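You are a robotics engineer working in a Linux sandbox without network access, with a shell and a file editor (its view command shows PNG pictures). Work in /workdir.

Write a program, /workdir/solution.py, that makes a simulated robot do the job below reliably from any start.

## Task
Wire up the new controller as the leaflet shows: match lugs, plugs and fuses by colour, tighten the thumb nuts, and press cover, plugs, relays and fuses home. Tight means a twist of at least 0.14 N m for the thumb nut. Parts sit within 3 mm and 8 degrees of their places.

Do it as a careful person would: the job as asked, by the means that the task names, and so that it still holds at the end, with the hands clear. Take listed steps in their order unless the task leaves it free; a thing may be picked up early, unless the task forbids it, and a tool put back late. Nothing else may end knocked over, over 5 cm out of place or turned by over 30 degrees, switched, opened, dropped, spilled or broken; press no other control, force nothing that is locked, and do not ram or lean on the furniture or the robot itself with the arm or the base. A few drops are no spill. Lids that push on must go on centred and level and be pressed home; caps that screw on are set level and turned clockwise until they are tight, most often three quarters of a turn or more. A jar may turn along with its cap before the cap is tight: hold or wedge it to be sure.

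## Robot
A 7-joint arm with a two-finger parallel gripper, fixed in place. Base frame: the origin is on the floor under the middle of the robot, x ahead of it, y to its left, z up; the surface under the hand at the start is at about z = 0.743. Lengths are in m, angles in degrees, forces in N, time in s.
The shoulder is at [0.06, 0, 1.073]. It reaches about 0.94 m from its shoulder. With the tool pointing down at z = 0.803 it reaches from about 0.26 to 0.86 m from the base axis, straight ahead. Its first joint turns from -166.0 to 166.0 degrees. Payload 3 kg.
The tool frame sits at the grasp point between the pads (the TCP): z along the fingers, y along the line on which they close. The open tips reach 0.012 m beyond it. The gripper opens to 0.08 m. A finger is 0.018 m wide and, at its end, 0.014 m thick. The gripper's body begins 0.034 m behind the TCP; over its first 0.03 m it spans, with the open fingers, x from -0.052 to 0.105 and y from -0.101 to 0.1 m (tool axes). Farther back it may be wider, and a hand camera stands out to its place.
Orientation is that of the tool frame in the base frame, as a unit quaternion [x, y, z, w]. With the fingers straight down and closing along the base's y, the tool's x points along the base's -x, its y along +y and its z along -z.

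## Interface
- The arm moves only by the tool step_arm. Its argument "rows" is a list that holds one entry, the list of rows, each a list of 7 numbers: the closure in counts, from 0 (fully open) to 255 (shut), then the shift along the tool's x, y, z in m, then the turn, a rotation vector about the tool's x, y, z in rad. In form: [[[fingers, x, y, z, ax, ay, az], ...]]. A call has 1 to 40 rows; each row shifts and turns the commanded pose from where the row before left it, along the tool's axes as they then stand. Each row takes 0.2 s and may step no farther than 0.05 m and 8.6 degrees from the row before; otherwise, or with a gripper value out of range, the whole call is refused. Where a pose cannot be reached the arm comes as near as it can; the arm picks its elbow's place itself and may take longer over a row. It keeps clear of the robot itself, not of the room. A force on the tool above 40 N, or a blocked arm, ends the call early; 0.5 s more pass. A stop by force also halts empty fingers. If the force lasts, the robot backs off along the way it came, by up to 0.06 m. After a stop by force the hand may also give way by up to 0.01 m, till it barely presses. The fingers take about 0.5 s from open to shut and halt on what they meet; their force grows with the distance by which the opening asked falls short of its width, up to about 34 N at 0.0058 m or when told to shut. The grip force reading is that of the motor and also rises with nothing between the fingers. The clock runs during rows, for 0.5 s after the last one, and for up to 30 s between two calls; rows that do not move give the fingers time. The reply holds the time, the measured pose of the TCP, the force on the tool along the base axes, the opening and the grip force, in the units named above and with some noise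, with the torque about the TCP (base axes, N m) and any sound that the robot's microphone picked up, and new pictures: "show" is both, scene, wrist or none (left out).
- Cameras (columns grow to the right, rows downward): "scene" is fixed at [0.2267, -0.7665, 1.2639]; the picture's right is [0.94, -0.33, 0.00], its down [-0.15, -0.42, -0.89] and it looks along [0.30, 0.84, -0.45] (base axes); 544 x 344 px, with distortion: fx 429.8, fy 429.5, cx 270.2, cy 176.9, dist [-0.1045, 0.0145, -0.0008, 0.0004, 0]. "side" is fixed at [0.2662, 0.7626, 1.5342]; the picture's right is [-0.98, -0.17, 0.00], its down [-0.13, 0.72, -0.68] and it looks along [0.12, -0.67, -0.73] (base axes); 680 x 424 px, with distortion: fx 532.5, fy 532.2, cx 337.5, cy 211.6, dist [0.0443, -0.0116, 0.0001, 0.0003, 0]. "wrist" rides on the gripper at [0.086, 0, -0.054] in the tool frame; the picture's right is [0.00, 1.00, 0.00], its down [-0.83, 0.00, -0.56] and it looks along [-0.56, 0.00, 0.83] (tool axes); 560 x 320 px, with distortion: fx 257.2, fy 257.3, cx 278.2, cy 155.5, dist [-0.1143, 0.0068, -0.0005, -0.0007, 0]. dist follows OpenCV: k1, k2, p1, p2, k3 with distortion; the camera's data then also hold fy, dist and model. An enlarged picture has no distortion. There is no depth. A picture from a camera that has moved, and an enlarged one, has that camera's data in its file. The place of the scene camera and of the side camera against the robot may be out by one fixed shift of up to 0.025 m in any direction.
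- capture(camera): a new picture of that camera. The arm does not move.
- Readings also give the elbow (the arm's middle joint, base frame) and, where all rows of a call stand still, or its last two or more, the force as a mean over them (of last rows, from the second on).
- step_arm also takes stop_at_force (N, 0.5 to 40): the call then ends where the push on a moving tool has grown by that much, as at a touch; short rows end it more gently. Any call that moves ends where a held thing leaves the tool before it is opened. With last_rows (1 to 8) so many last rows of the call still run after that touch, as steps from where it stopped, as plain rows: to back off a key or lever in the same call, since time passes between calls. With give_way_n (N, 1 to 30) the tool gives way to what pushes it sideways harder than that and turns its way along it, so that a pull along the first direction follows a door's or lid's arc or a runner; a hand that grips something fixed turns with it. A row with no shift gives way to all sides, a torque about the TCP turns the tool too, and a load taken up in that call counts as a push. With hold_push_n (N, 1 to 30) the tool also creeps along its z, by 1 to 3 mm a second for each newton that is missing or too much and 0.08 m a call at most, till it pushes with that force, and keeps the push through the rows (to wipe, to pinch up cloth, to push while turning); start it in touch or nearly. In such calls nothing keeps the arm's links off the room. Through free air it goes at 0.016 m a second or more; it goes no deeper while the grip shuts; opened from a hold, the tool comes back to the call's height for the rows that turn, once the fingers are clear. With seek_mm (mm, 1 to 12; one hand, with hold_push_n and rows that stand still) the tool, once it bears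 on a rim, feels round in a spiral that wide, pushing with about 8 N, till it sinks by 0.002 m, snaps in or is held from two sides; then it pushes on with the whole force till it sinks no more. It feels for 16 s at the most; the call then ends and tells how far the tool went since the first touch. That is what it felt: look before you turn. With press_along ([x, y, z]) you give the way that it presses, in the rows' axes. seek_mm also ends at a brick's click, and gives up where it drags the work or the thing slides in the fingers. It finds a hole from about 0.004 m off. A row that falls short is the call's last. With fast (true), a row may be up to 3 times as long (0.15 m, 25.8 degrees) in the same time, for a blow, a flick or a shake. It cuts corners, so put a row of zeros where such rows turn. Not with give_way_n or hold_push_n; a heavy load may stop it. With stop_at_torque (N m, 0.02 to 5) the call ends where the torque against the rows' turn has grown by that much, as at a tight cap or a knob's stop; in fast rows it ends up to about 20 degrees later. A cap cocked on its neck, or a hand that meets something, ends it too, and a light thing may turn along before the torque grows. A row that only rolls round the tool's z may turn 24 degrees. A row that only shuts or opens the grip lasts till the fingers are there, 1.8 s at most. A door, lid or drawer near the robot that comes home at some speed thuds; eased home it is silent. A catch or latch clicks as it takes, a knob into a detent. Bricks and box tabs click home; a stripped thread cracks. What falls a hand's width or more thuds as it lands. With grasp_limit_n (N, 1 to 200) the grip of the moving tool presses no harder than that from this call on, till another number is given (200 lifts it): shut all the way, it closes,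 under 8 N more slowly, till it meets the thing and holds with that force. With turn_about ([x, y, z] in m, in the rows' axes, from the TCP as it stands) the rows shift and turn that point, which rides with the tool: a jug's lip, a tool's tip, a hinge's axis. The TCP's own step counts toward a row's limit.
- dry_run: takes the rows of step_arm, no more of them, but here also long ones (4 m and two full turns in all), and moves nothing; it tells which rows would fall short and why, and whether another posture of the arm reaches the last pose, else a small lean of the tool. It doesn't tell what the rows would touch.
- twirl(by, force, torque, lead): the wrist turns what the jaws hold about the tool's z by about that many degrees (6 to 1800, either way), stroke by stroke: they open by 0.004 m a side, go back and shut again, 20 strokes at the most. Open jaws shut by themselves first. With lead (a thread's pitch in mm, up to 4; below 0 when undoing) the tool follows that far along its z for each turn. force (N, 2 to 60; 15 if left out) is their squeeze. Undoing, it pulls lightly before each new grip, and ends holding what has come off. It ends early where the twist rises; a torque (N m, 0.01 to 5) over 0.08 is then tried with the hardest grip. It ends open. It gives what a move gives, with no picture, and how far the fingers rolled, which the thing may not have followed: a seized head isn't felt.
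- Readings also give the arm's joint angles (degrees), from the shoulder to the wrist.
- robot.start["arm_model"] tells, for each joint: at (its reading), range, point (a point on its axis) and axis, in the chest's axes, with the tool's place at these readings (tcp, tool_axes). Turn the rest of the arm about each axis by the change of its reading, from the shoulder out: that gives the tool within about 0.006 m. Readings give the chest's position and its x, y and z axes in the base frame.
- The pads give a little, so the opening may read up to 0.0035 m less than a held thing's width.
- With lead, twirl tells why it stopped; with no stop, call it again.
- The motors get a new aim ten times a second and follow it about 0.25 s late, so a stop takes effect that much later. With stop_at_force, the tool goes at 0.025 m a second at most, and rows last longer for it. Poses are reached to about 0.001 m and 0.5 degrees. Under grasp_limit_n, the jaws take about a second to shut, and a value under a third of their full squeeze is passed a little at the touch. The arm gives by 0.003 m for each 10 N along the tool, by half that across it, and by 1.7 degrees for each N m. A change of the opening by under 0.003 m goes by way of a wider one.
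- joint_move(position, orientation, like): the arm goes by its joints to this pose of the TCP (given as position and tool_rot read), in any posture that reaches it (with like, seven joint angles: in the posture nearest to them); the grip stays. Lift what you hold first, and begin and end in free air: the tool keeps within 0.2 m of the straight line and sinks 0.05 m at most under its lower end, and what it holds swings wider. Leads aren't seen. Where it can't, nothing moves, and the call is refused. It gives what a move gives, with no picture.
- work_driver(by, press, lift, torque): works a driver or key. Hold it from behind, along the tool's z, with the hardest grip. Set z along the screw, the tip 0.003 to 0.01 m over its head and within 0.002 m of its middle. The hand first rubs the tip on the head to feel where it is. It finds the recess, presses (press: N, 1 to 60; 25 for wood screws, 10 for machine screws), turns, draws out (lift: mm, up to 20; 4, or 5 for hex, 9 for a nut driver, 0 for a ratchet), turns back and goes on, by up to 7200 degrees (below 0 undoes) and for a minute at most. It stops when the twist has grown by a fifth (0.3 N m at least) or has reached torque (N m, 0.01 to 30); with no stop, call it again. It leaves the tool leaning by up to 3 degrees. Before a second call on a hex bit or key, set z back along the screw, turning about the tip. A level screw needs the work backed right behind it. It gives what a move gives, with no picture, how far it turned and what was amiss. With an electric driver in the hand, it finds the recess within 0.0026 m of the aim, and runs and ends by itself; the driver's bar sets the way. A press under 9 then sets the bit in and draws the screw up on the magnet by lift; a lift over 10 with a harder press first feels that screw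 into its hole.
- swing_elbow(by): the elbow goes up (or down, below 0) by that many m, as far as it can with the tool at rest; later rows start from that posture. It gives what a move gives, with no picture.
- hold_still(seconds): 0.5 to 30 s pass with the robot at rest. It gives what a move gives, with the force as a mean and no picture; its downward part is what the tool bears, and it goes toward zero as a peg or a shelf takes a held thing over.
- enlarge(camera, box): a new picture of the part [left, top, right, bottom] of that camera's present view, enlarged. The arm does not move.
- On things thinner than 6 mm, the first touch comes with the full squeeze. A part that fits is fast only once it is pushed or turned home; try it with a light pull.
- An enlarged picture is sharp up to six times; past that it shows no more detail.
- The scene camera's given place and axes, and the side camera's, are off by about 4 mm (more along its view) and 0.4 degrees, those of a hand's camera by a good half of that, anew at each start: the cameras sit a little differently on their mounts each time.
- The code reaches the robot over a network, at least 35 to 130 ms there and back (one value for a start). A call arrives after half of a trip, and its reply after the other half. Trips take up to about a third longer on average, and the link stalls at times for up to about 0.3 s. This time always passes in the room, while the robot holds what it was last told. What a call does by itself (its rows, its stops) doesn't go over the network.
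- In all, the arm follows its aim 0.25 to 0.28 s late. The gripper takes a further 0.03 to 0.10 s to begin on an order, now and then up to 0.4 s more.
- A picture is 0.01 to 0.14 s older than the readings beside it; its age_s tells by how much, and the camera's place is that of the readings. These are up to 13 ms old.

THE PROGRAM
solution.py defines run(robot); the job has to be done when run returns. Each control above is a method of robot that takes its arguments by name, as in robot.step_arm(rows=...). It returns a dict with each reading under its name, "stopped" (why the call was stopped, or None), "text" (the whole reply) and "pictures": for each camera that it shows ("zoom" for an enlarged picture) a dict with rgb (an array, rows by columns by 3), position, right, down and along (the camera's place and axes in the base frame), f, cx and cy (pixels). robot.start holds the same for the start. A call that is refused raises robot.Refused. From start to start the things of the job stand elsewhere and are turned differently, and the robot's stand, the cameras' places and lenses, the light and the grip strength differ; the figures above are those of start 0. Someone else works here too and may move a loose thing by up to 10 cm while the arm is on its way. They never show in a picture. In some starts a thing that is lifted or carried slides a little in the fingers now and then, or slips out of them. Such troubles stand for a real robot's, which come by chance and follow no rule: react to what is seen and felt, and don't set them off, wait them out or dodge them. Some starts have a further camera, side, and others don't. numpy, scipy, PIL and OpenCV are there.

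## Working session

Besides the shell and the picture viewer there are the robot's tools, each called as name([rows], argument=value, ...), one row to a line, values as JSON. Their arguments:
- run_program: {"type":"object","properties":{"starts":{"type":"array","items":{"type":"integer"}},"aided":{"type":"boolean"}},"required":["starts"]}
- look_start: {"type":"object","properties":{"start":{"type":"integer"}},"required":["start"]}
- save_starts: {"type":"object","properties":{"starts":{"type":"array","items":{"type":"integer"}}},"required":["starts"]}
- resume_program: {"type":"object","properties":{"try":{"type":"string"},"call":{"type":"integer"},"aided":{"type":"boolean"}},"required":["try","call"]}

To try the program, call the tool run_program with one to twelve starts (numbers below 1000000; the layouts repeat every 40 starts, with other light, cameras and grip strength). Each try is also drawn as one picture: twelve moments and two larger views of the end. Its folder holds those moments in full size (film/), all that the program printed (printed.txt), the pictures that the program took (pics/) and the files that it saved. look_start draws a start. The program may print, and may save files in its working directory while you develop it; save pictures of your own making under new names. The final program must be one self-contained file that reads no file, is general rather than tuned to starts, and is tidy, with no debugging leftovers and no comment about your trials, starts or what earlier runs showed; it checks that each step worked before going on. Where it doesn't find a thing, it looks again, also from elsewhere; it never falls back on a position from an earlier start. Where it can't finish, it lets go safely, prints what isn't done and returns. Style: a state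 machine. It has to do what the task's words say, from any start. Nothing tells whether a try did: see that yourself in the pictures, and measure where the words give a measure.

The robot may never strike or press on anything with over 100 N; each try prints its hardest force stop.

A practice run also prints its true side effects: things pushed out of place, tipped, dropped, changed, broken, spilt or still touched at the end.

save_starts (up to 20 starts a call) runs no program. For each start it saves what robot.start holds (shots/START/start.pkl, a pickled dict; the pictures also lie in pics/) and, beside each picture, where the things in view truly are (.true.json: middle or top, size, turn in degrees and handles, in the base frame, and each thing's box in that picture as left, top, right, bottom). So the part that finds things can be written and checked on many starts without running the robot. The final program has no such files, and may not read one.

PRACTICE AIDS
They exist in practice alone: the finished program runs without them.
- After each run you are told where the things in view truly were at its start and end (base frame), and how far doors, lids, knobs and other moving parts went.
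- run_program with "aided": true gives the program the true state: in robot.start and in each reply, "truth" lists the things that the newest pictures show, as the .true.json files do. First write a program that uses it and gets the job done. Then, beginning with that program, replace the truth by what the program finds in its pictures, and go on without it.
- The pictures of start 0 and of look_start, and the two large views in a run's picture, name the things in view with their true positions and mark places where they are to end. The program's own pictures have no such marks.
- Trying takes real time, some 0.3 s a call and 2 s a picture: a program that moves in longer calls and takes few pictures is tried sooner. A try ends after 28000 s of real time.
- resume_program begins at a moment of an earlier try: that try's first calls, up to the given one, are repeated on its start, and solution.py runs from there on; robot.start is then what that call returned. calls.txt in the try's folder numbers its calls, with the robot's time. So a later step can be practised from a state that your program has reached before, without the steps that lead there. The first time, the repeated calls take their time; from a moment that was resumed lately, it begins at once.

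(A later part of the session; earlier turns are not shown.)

```bash
cd /workdir; ls -R runs/004_start0; cat runs/004_start0/calls.txt | cut -c1-200; cut -c1-400 runs/004_start0/printed.txt | head -60
```

```text
runs/004_start0:
calls.txt
film
film.png
pics
printed.txt
solution.py

runs/004_start0/film:
00_0s.png
01_0s.png
02_2s.png
03_2s.png
04_2s.png
05_2s.png
06_8s.png
07_8s.png
08_8s.png
09_8s.png
10_8s.png
11_8s.png

runs/004_start0/pics:
000_scene.json
000_scene.png
000_side.json
000_side.png
000_wrist.json
000_wrist.png
001_zoom.json
001_zoom.png
002_zoom.json
002_zoom.png
003_scene.json
003_scene.png
003_wrist.json
003_wrist.png
004_zoom.json
004_zoom.png
005_wrist.json
005_wrist.png
006_wrist.json
006_wrist.png
007_wrist.json
007_wrist.png
1 0.1 s enlarge
2 0.1 s enlarge
3 1.5 s step_arm
4 1.6 s enlarge
5 3.9 s step_arm
6 5.9 s step_arm
7 7.7 s step_arm
[{'name': 'red power lug', 'centre': [0.617, 0.283, 0.749], 'size': [0.054, 0.016, 0.011], 'yaw': -115.0, 'tilt': 0, 'foot_top_z': [0.743, 0.754]}, {'name': 'yellow power lug', 'centre': [0.568, 0.274, 0.748], 'size': [0.054, 0.016, 0.011], 'yaw': -90.0, 'tilt': 0, 'foot_top_z': [0.743, 0.754]}, {'name': 'green power lug', 'centre': [0.51, 0.258, 0.748], 'size': [0.054, 0.016, 0.011], 'yaw': -90.0
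1.78 times; it has an f, cx and cy of its own
{'position': array([0.2662, 0.7626, 1.5342]), 'right': array([-0.9848, -0.1738,  0.    ]), 'down': array([-0.1272,  0.7208, -0.6813]), 'along': array([ 0.1184, -0.671 , -0.732 ]), 'f': 945.3, 'cx': 604.4, 'cy': 337.7, 'age_s': 0.018, 'rgb': (423, 680, 3)}
clock: 1.5
position: [0.5995, 0.049, 1.0498]
tool_rot: [0.0, 0.976, 0.0, 0.216]
wrist_force: [-0.2, -0.1, 0.2]
torque: [-0.01, -0.04, -0.01]
width: 0.08
finger_force: 0.1
joint angles: [6.2, -8.4, -1.0, 140.6, -6.0, 23.1, 10.1]
elbow: [0.0968, 0.0033, 1.3972]
joints allow a turn about the tool's z of: [110.0, -260.0]
chest position: [0.0, -0.0, 1.0731]
chest axes: [[1.0, 0.0, -0.0001], [0.0, 1.0, 0.0], [0.0001, 0.0, 1.0]]
1.82 times; it has an f, cx and cy of its own
{'position': array([0.4979, 0.0495, 1.0627]), 'right': array([ 7.e-04,  1.e+00, -5.e-04]), 'down': array([5.102e-01, 1.000e-04, 8.601e-01]), 'along': array([ 8.601e-01, -8.000e-04, -5.102e-01]), 'f': 467.6, 'cx': 275.4, 'cy': 309.6, 'age_s': 0.046, 'rgb': (318, 560, 3)}
clock: 3.9
position: [0.4203, 0.3003, 0.98]
tool_rot: [0.0, 0.957, -0.003, -0.29]
wrist_force: [-0.2, -0.1, 0.3]
torque: [0.0, 0.01, 0.03]
width: 0.08
finger_force: 0.0
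joint angles: [19.8, 10.0, 13.4, 118.8, 15.6, 80.9, 27.1]
elbow: [0.1789, 0.061, 1.3717]
joints allow a turn about the tool's z of: [90.0, -240.0]
chest position: [0.0, -0.0, 1.0731]
chest axes: [[1.0, 0.0001, 0.0], [-0.0001, 1.0, 0.0], [0.0, 0.0, 1.0]]
[{'name': 'red power lug', 'centre': [0.617, 0.283, 0.749], 'size': [0.054, 0.016, 0.011], 'yaw': -115.0, 'tilt': 0, 'foot_top_z': [0.743, 0.754]}, {'name': 'yellow power lug', 'centre': [0.568, 0.274, 0.748], 'size': [0.054, 0.016, 0.011], 'yaw': -90.0, 'tilt': 0, 'foot_top_z': [0.743, 0.754]}, {'name': 'green power lug', 'centre': [0.51, 0.258, 0.748], 'size': [0.054, 0.016, 0.011], 'yaw': -90.0
clock: 5.9
position: [0.4205, 0.05, 0.9789]
tool_rot: [-0.001, 0.956, 0.004, -0.294]
wrist_force: [-0.5, 0.0, -0.7]
torque: [-0.01, 0.0, 0.0]
width: 0.08
finger_force: 0.0
joint angles: [5.5, -3.2, 0.3, 134.9, 3.8, 82.4, 4.1]
elbow: [0.1202, 0.0061, 1.3908]
joints allow a turn about the tool's z of: [110.0, -210.0]
chest position: [0.0, -0.0, 1.0731]
chest axes: [[1.0, 0.0, 0.0], [0.0, 1.0, 0.0], [0.0, 0.0, 1.0]]
[{'name': 'red power lug', 'centre': [0.617, 0.283, 0.749], 'size': [0.054, 0.016, 0.011], 'yaw': -115.0, 'tilt': 0, 'foot_top_z': [0.743, 0.754]}, {'name': 'yellow power lug', 'centre': [0.568, 0.274, 0.748], 'size': [0.054, 0.016, 0.011], 'yaw': -90.0, 'tilt': 0, 'foot_top_z': [0.743, 0.754]}, {'name': 'green power lug', 'centre': [0.51, 0.258, 0.748], 'size': [0.054, 0.016, 0.011], 'yaw': -90.0
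clock: 7.7
position: [0.4189, -0.1499, 0.9798]
tool_rot: [0.004, 0.956, 0.003, -0.292]
wrist_force: [0.3, 0.8, -0.4]
torque: [0.0, 0.05, -0.01]
width: 0.08
finger_force: 0.1
joint angles: [-6.4, -0.4, -11.5, 131.4, -9.7, 81.8, -13.3]
elbow: [0.1353, -0.0253, 1.3881]
joints allow a turn about the tool's z of: [130.0, -190.0]
chest position: [0.0, 0.0001, 1.0731]
chest axes: [[1.0, -0.0001, 0.0], [0.0001, 1.0, -0.0001], [0.0, 0.0001, 1.0]]
[{'name': 'red power lug', 'centre': [0.617, 0.283, 0.749], 'size': [0.054, 0.016, 0.011], 'yaw': -115.0, 'tilt': 0, 'foot_top_z': [0.743, 0.754]}, {'name': 'yellow power lug', 'centre': [0.568, 0.274, 0.748], 'size': [0.054, 0.016, 0.011], 'yaw': -90.0, 'tilt': 0, 'foot_top_z': [0.743, 0.754]}, {'name': 'green power lug', 'centre': [0.51, 0.258, 0.748], 'size': [0.054, 0.016, 0.011], 'yaw': -90.0
```

View /workdir/runs/004_start0/film.png

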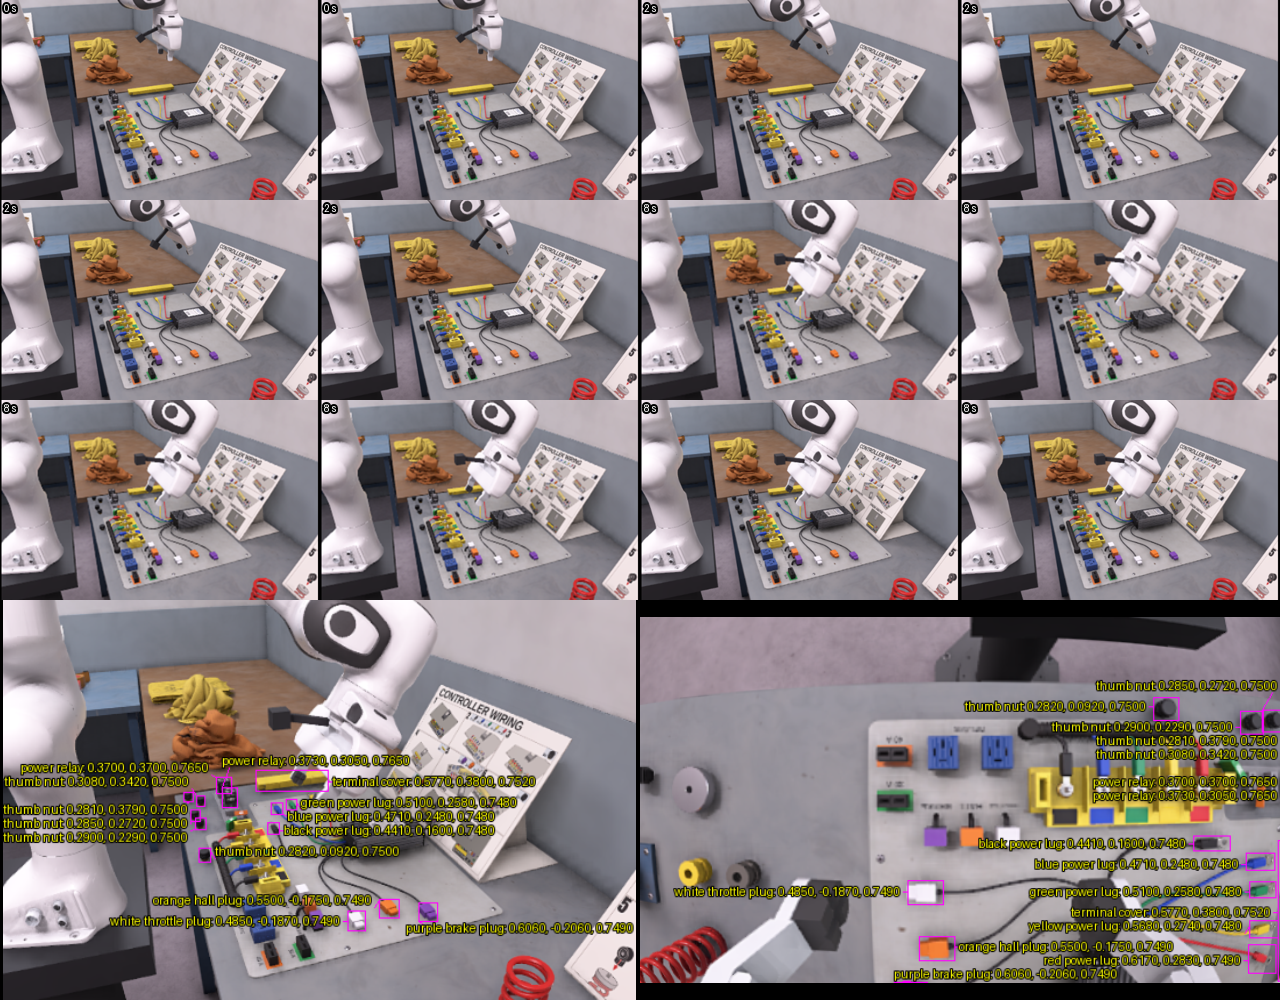

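```bash
cd /workdir; cat > dev/mont.py <<'E'
import sys,cv2,numpy as np
# mont.py out cols scale [rot] files...
out,cols,sc=sys.argv[1],int(sys.argv[2]),float(sys.argv[3]); fs=sys.argv[4:]
rot=False
if fs[0]=='rot': rot=True; fs=fs[1:]
ims=[cv2.imread(f) for f in fs]
if rot: ims=[i[::-1,::-1].copy() for i in ims]
ims=[cv2.resize(i,None,fx=sc,fy=sc,interpolation=cv2.INTER_CUBIC if sc>1 else cv2.INTER_AREA) for i in ims]
h=max(i.shape[0] for i in ims);w=max(i.shape[1] for i in ims)
rows=(len(ims)+cols-1)//cols
M=np.zeros((rows*h,cols*w,3),np.uint8)
for k,(i,f) in enumerate(zip(ims,fs)):
    t=f.split('/')[-1][:-4]
    cv2.putText(i,t,(2,12),0,0.42,(0,0,0),3);cv2.putText(i,t,(2,12),0,0.42,(0,255,255),1)
    M[k//cols*h:k//cols*h+i.shape[0],k%cols*w:k%cols*w+i.shape[1]]=i
cv2.imwrite(out,M)
E
P=runs/004_start0/pics; python3 dev/mont.py /tmp/m.png 2 1.5 rot $P/003_wrist.png $P/004_zoom.png $P/005_wrist.png $P/006_wrist.png
```

```text
(no output)
```

View /tmp/m.png

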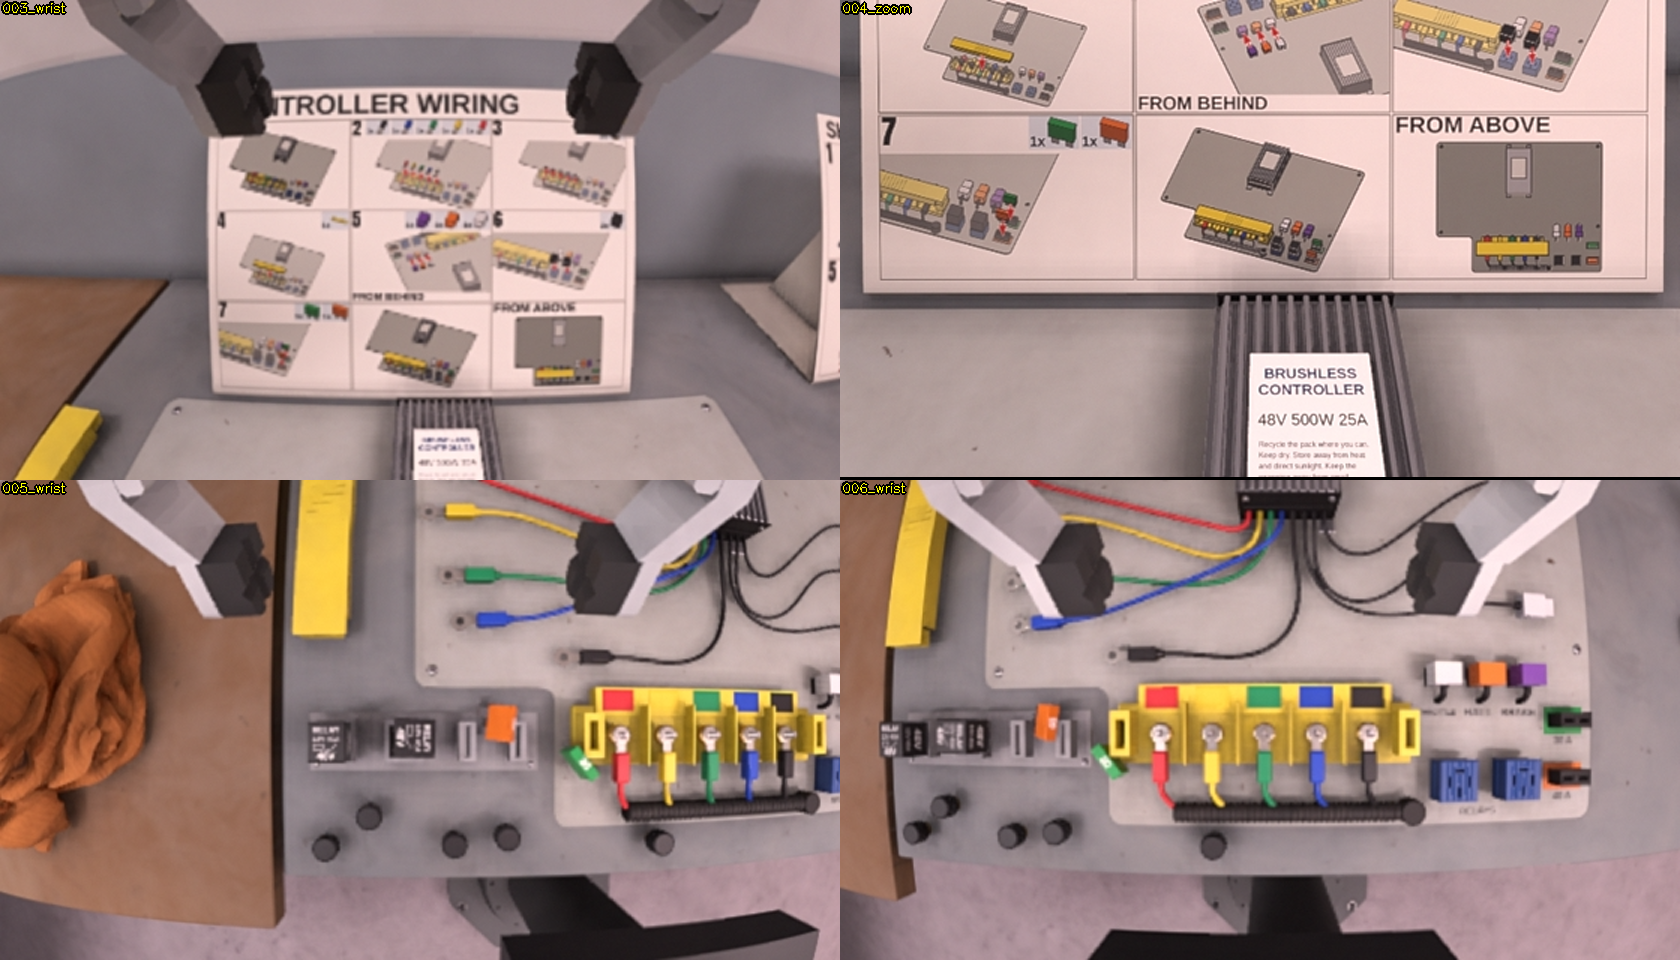

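```bash
cd /workdir; cat > dev/exlib.py <<'E'
import numpy as np, cv2, pickle
from scipy.spatial.transform import Rotation as Rot
DOWN=Rot.from_quat([0,1,0,0])
def Rz(d): return Rot.from_euler('z',d,degrees=True)
def Ry(d): return Rot.from_euler('y',d,degrees=True)
def Rx(d): return Rot.from_euler('x',d,degrees=True)
class A:
    def __init__(s, robot):
        s.r=robot; s.last=robot.start; s.g=0
        w=robot.start['pictures']['wrist']; s.w=w
        p,R=s.pose()
        s.cp=R.inv().apply(w['position']-p); s.cR=R.inv().as_matrix()@np.array([w['right'],w['down'],w['along']]).T
    def pose(s):
        return np.array(s.last['position']), Rot.from_quat(s.last['tool_rot'])
    def go(s,p,R,show=None,step=0.04,**kw):
        p0,R0=s.pose()
        dp=np.array(p)-p0; rv=(R0.inv()*R).as_rotvec()
        n=int(max(np.linalg.norm(dp)/step,np.degrees(np.linalg.norm(rv))/8,1))+1
        rows=[];Rc=R0
        for i in range(n):
            rows.append([s.g,*Rc.inv().apply(dp/n),*(rv/n)])
            Rc=Rc*Rot.from_rotvec(rv/n)
        rows=[[float(x) for x in r] for r in rows]
        if show: kw['show']=show
        s.last=s.r.step_arm(rows=[rows],**kw)
        p1,R1=s.pose()
        print('err mm',np.round((p1-p)*1e3,1),np.round(np.degrees((R.inv()*R1).as_rotvec()),2),s.last['stopped'])
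        return s.last
    def zoom(s,P,z):
        p,R=s.pose()
        c=s.cR.T@(R.inv().apply(np.array(P)-p)-s.cp)
        x=c[:2]/c[2]; r2=x@x; k=s.w['dist']; x=x*(1+k[0]*r2+k[1]*r2*r2)
        u=s.w['f']*x[0]+s.w['cx']; v=s.w['fy']*x[1]+s.w['cy']
        H,W=s.w['rgb'].shape[:2]
        box=[int(round(t)) for t in (u-W/2/z,v-H/2/z,u+W/2/z,v+H/2/z)]
        r=s.r.enlarge(camera='wrist',box=box)
        q=r['pictures']['zoom']
        print(box,r['text'],q['f'],q['cx'],q['cy'],q['rgb'].shape,[(t['name'],t['centre'],t['size'],t['yaw'],t['tilt']) for t in r.get('truth',[]) if 'fuse' in t['name']])
        return r
    def aim(s,P,R,d,show=None,up=0.15):
        # camera looks at P from distance d; P sits above the picture's middle
        v=s.cR@np.array([0,-up,1.]); v/=np.linalg.norm(v)
        return s.go(np.array(P)-R.apply(s.cp+d*v),R,show)
E
cat dev/exlib.py > solution.py; cat >> solution.py <<'E'
def run(robot):
    a=A(robot)
    a.go([0.60,0.05,1.05],Ry(-32)*DOWN,'wrist')
    W=560
    for box in ([270,110,430,240],[130,110,290,240],[270,20,430,150],[130,20,290,150]):
        robot.enlarge(camera='wrist',box=box)
    TOP=Ry(34+8.5)*DOWN
    for P in ([0.37,0.13,0.76],[0.37,-0.03,0.76],[0.42,-0.125,0.755],[0.35,-0.13,0.76],[0.37,0.22,0.75],[0.37,0.335,0.77],[0.49,0.26,0.75],[0.51,-0.18,0.75]):
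        a.aim(P,TOP,0.22)
        a.zoom(P,3.5)
E
```

```text
(no output)
```

run_program(starts=[0], aided=true)

```text
start 0: the program ran to its end; ended at 19 s after 21 calls; force stops 0; side effects: none; picture: runs/005_start0/film.png
truly, at the start (base frame, m): red power lug middle [0.617, 0.283, 0.749], turned -115.0 degrees; yellow power lug middle [0.568, 0.274, 0.748], turned -90.0 degrees; green power lug middle [0.51, 0.258, 0.748], turned -90.0 degrees; blue power lug middle [0.471, 0.248, 0.748], turned -87.0 degrees; black power lug middle [0.441, 0.16, 0.748], turned -89.0 degrees; thumb nut middle [0.281, 0.379, 0.75], turned -93.0 degrees; thumb nut middle [0.308, 0.342, 0.75], turned -90.0 degrees; thumb nut middle [0.285, 0.272, 0.75], turned -87.0 degrees; thumb nut middle [0.29, 0.229, 0.75], turned -19.0 degrees; thumb nut middle [0.282, 0.092, 0.75], turned 156.0 degrees; terminal cover middle [0.577, 0.38, 0.752], turned -1.0 degrees; white throttle plug middle [0.485, -0.187, 0.749], turned -2.0 degrees; orange hall plug middle [0.55, -0.175, 0.749], turned 5.0 degrees; purple brake plug middle [0.606, -0.206, 0.749], turned 0.0 degrees; power relay middle [0.37, 0.37, 0.765], turned -90.0 degrees; power relay middle [0.373, 0.305, 0.765], turned 178.0 degrees
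truly, at the end (base frame, m): red power lug middle [0.617, 0.283, 0.749], turned -115.0 degrees; yellow power lug middle [0.568, 0.274, 0.748], turned -90.0 degrees; green power lug middle [0.51, 0.258, 0.748], turned -90.0 degrees; blue power lug middle [0.471, 0.248, 0.748], turned -87.0 degrees; black power lug middle [0.441, 0.16, 0.748], turned -89.0 degrees; thumb nut middle [0.281, 0.379, 0.75], turned -93.0 degrees; thumb nut middle [0.308, 0.342, 0.75], turned -90.0 degrees; thumb nut middle [0.285, 0.272, 0.75], turned -87.0 degrees; thumb nut middle [0.29, 0.229, 0.75], turned -19.0 degrees; thumb nut middle [0.282, 0.092, 0.75], turned 156.0 degrees; terminal cover middle [0.577, 0.38, 0.752], turned -1.0 degrees; white throttle plug middle [0.485, -0.187, 0.749], turned -2.0 degrees; orange hall plug middle [0.55, -0.175, 0.749], turned 5.0 degrees; purple brake plug middle [0.606, -0.206, 0.749], turned 0.0 degrees; power relay middle [0.37, 0.37, 0.765], turned -90.0 degrees; power relay middle [0.373, 0.305, 0.765], turned 178.0 degrees
err mm [-0.6 -0.2 -0.5] [ 0.03 -0.16  0.11] None
err mm [-0.7  0.5  1. ] [0.36 0.32 0.02] None
[199, 73, 359, 165] 3.38 times; it has an f, cx and cy of its own 869.4 276.9 285.3 (318, 560, 3) []
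err mm [ 0.4 -1.  -2.2] [-0.47 -0.05 -0.06] None
[198, 70, 358, 161] 3.41 times; it has an f, cx and cy of its own 876.8 280.5 298.8 (318, 560, 3) []
err mm [-0.3 -0.9  1.3] [-0.04 -0.05  0.11] None
[199, 72, 359, 163] 3.41 times; it has an f, cx and cy of its own 878.3 276.9 292.1 (318, 560, 3) []
err mm [-0.3 -0.  -0.9] [ 0.17 -0.19  0.19] None
[199, 71, 359, 162] 3.41 times; it has an f, cx and cy of its own 878.3 276.9 295.5 (318, 560, 3) []
err mm [-0.1  1.5  1.2] [-0.07  0.21 -0.15] None
[196, 72, 356, 164] 3.39 times; it has an f, cx and cy of its own 870.8 287.3 289.1 (318, 560, 3) []
err mm [-1.6  0.6 -0.1] [ 0.26  0.06 -0.02] None
[198, 73, 358, 165] 3.38 times; it has an f, cx and cy of its own 869.4 280.5 285.3 (318, 560, 3) []
err mm [0.3 1.1 0.2] [ 0.04  0.06 -0.11] None
[197, 71, 357, 163] 3.38 times; it has an f, cx and cy of its own 869.4 284.0 292.5 (318, 560, 3) []
err mm [-1.4 -0.4 -0.7] [-0.19 -0.41  0.17] None
[198, 72, 358, 163] 3.41 times; it has an f, cx and cy of its own 878.3 280.1 292.1 (318, 560, 3) []
```

```bash
cd /workdir; P=runs/005_start0/pics; python3 dev/mont.py /tmp/m.png 2 1.5 rot $P/00[2345]_zoom.png; python3 dev/mont.py /tmp/m2.png 2 1.4 rot $P/00[79]_zoom.png $P/01?_zoom.png $P/02?_zoom.png
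```

```text
(no output)
```

View /tmp/m.png

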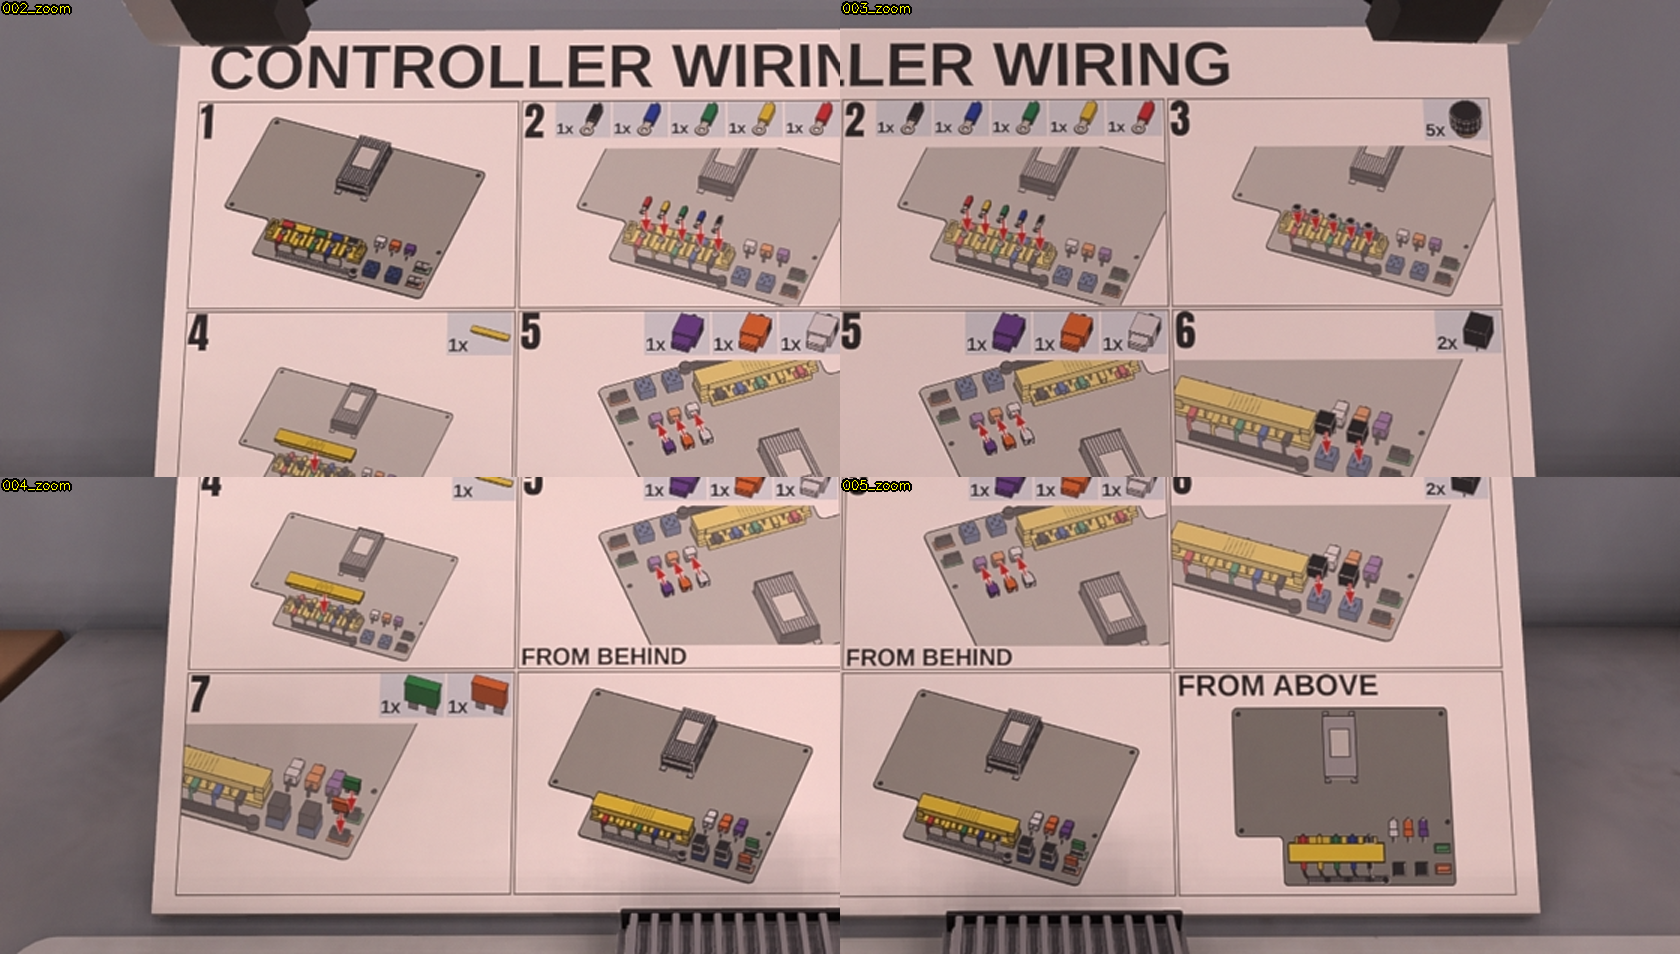

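View /tmp/m2.png

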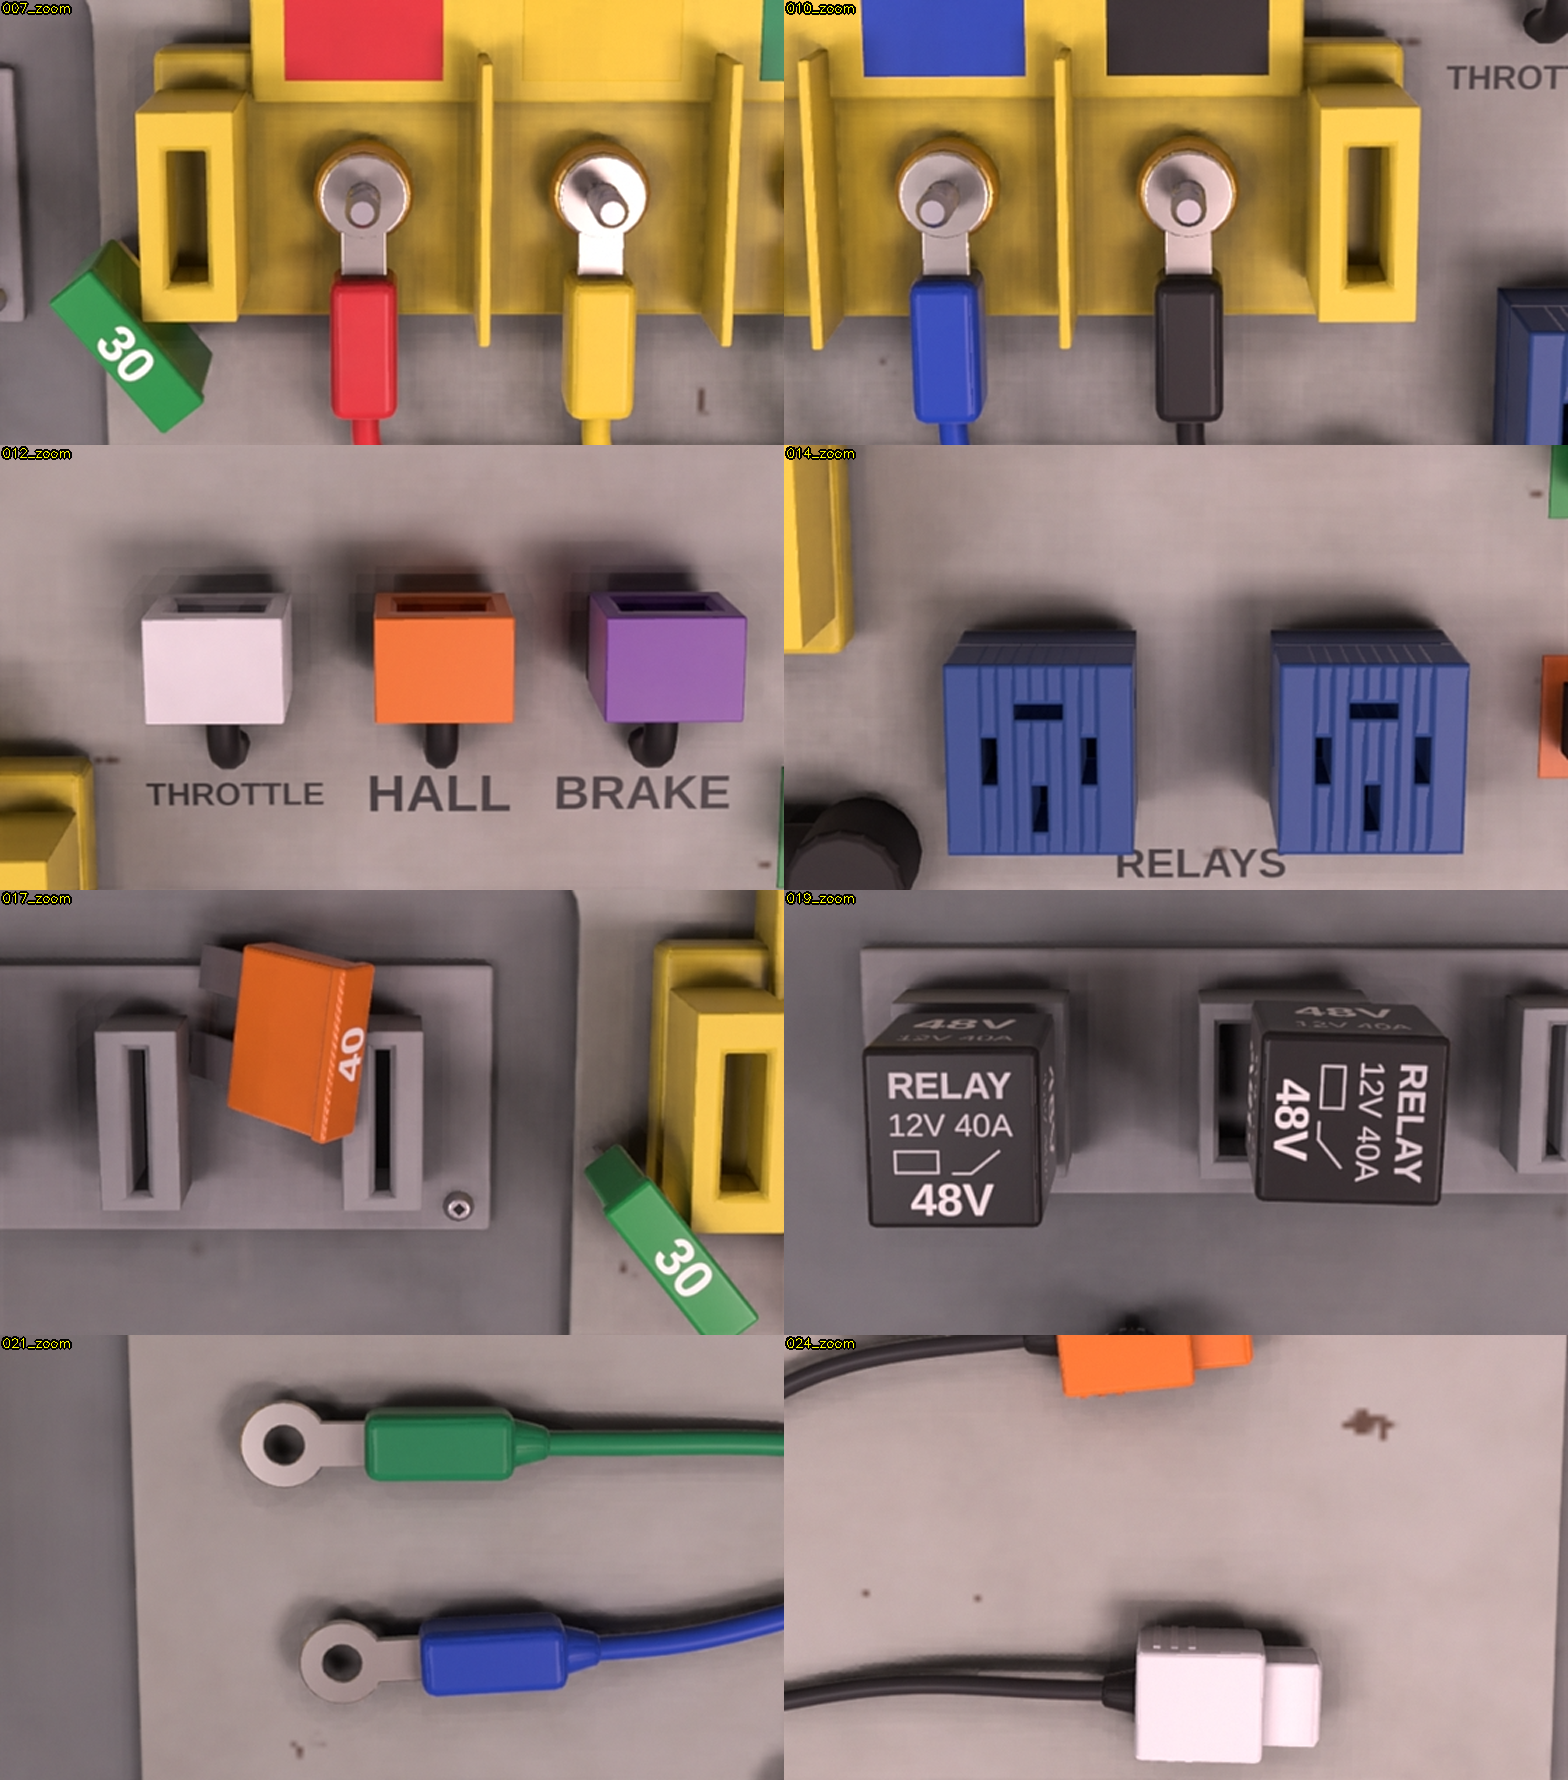

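```bash
cd /workdir; cat > dev/stats.py <<'E'
import json,glob,pickle,collections,numpy as np
for s in range(40):
    th={}
    for f in glob.glob(f'shots/{s}/pics/*.true.json'):
        for t in json.load(open(f))['things']:
            th[(t['name'],tuple(t.get('centre',t.get('top'))))]=t
    d=pickle.load(open(f'shots/{s}/start.pkl','rb'))
    pl=[t for k,t in th.items() if 'plug' in k[0]]
    w=d['pictures']['wrist']
    print(s,len(th),len(d['pictures']),np.round(d['position'],2),'yaw',round(np.mean([t['yaw'] for t in pl])),np.round(np.mean([t['centre'][:2] for t in pl],0),2),'rel',[(t['tilt'],t['centre'][2]) for k,t in th.items() if 'relay' in k[0]],'odd',[(k[0][:6],t['tilt'],t['centre'][2]) for k,t in th.items() if 'relay' not in k[0] and 'plug' not in k[0] and t['tilt']>2],w['rgb'].shape[:2],w['f'])
E
python3 dev/stats.py; python3 - <<'E'
import cv2,numpy as np
ims=[]
for s in range(40):
    i=cv2.resize(cv2.imread(f'/workdir/shots/{s}/pics/000_scene.png'),(340,215),interpolation=cv2.INTER_AREA)
    cv2.putText(i,str(s),(2,15),0,0.6,(0,255,255),2); ims.append(i)
cv2.imwrite('/tmp/m.png',np.vstack([np.hstack(ims[r*5:r*5+5]) for r in range(8)]))
E
```

```text
0 16 3 [0.54 0.08 1.03] yaw 1 [ 0.55 -0.19] rel [(0, 0.765), (0, 0.765)] odd [] (320, 560) 257.2
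1 16 3 [ 0.43 -0.07  1.04] yaw 1 [ 0.53 -0.18] rel [(0, 0.765), (90, 0.756)] odd [] (320, 560) 257.2
2 16 3 [0.27 0.4  1.04] yaw 47 [0.59 0.25] rel [(0, 0.765), (0, 0.765)] odd [('green ', 4, 0.75)] (320, 560) 257.2
3 16 3 [-0.01  0.48  1.06] yaw 45 [0.7  0.28] rel [(0, 0.765), (92, 0.757)] odd [] (320, 560) 257.2
4 16 3 [0.35 0.39 1.06] yaw 46 [0.71 0.36] rel [(90, 0.754), (0, 0.765)] odd [] (320, 560) 257.2
5 16 3 [0.4  0.11 1.07] yaw 47 [0.63 0.22] rel [(0, 0.76), (0, 0.76)] odd [] (320, 560) 257.2
6 16 3 [0.44 0.02 1.04] yaw 47 [0.7  0.22] rel [(0, 0.765), (0, 0.765)] odd [] (320, 560) 257.2
7 16 3 [0.42 0.06 1.04] yaw 44 [0.67 0.17] rel [(0, 0.76), (0, 0.765)] odd [('black ', 5, 0.749)] (320, 560) 257.2
8 16 3 [ 0.38 -0.04  1.08] yaw 50 [0.71 0.15] rel [(0, 0.765), (0, 0.765)] odd [] (320, 560) 257.2
9 16 3 [0.47 0.08 1.06] yaw 45 [0.69 0.23] rel [(90, 0.754), (0, 0.765)] odd [('red po', 3, 0.749)] (320, 560) 257.2
10 16 3 [0.43 0.17 1.01] yaw 46 [0.72 0.22] rel [(0, 0.76), (0, 0.765)] odd [] (320, 560) 257.2
11 16 3 [0.43 0.19 1.07] yaw 40 [0.62 0.29] rel [(0, 0.765), (0, 0.765)] odd [] (320, 560) 257.2
12 16 3 [0.23 0.46 1.06] yaw 44 [0.62 0.37] rel [(0, 0.765), (0, 0.765)] odd [] (320, 560) 257.2
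13 16 3 [0.06 0.42 1.02] yaw 46 [0.74 0.19] rel [(0, 0.765), (0, 0.765)] odd [] (320, 560) 257.2
14 16 3 [0.4  0.09 1.08] yaw 43 [0.63 0.29] rel [(0, 0.765), (0, 0.765)] odd [] (320, 560) 257.2
15 16 3 [0.38 0.41 1.01] yaw 41 [0.67 0.33] rel [(0, 0.76), (0, 0.765)] odd [] (320, 560) 257.2
16 16 3 [0.06 0.42 0.99] yaw 45 [0.75 0.19] rel [(90, 0.754), (0, 0.765)] odd [] (320, 560) 257.2
17 16 3 [0.47 0.03 1.03] yaw 42 [0.71 0.29] rel [(0, 0.76), (90, 0.755)] odd [] (320, 560) 257.2
18 16 3 [ 0.42 -0.24  0.99] yaw -45 [ 0.18 -0.6 ] rel [(0, 0.765), (0, 0.765)] odd [] (320, 560) 257.2
19 16 3 [0.17 0.47 1.08] yaw 43 [0.61 0.26] rel [(90, 0.755), (0, 0.765)] odd [('red po', 3, 0.75), ('blue p', 5, 0.75)] (320, 560) 257.2
20 16 3 [0.08 0.4  1.05] yaw 49 [0.59 0.26] rel [(90, 0.754), (0, 0.76)] odd [] (320, 560) 257.2
21 16 3 [0.43 0.21 1.1 ] yaw 45 [0.67 0.24] rel [(0, 0.765), (0, 0.765)] odd [] (320, 560) 257.2
22 16 3 [0.01 0.4  1.08] yaw 47 [0.65 0.25] rel [(90, 0.754), (0, 0.765)] odd [] (320, 560) 257.2
23 16 3 [0.21 0.51 1.05] yaw 45 [0.71 0.37] rel [(90, 0.754), (0, 0.765)] odd [] (320, 560) 257.2
24 16 3 [0.42 0.32 1.07] yaw 43 [0.6  0.27] rel [(0, 0.765), (0, 0.765)] odd [('red po', 4, 0.749)] (320, 560) 257.2
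25 16 3 [0.44 0.21 1.01] yaw 48 [0.66 0.27] rel [(0, 0.765), (0, 0.765)] odd [] (320, 560) 257.2
26 16 3 [0.38 0.41 0.99] yaw 48 [0.7  0.23] rel [(0, 0.765), (0, 0.765)] odd [] (320, 560) 257.2
27 16 3 [0.44 0.21 1.04] yaw 3 [ 0.74 -0.24] rel [(0, 0.766), (0, 0.765)] odd [] (320, 560) 257.2
28 16 3 [0.11 0.51 1.08] yaw 39 [0.75 0.23] rel [(0, 0.765), (0, 0.765)] odd [] (320, 560) 257.2
29 16 3 [0.46 0.32 1.01] yaw 41 [0.63 0.23] rel [(90, 0.754), (180, 0.76)] odd [] (320, 560) 257.2
30 16 3 [0.52 0.19 1.04] yaw 46 [0.73 0.2 ] rel [(90, 0.754), (0, 0.765)] odd [] (320, 560) 257.2
31 16 3 [0.38 0.01 1.09] yaw 47 [0.74 0.2 ] rel [(0, 0.765), (0, 0.765)] odd [] (320, 560) 257.2
32 16 3 [0.43 0.29 1.07] yaw -4 [ 0.67 -0.33] rel [(90, 0.754), (0, 0.765)] odd [] (320, 560) 257.2
33 16 3 [0.33 0.45 1.1 ] yaw 45 [0.63 0.3 ] rel [(0, 0.76), (0, 0.765)] odd [('red po', 8, 0.749)] (320, 560) 257.2
34 16 3 [0.39 0.4  1.04] yaw 43 [0.65 0.22] rel [(0, 0.765), (0, 0.76)] odd [] (320, 560) 257.2
35 16 3 [0.17 0.43 1.05] yaw 42 [0.7  0.31] rel [(0, 0.765), (0, 0.765)] odd [] (320, 560) 257.2
36 16 3 [0.18 0.45 1.03] yaw 39 [0.68 0.33] rel [(0, 0.765), (0, 0.765)] odd [] (320, 560) 257.2
37 16 3 [0.53 0.06 1.03] yaw 49 [0.74 0.32] rel [(0, 0.765), (0, 0.765)] odd [('red po', 5, 0.749)] (320, 560) 257.2
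38 16 3 [0.07 0.54 1.06] yaw 48 [0.69 0.14] rel [(0, 0.765), (0, 0.765)] odd [] (320, 560) 257.2
39 16 3 [0.06 0.41 1.03] yaw 47 [0.73 0.26] rel [(0, 0.765), (0, 0.765)] odd [] (320, 560) 257.2
```

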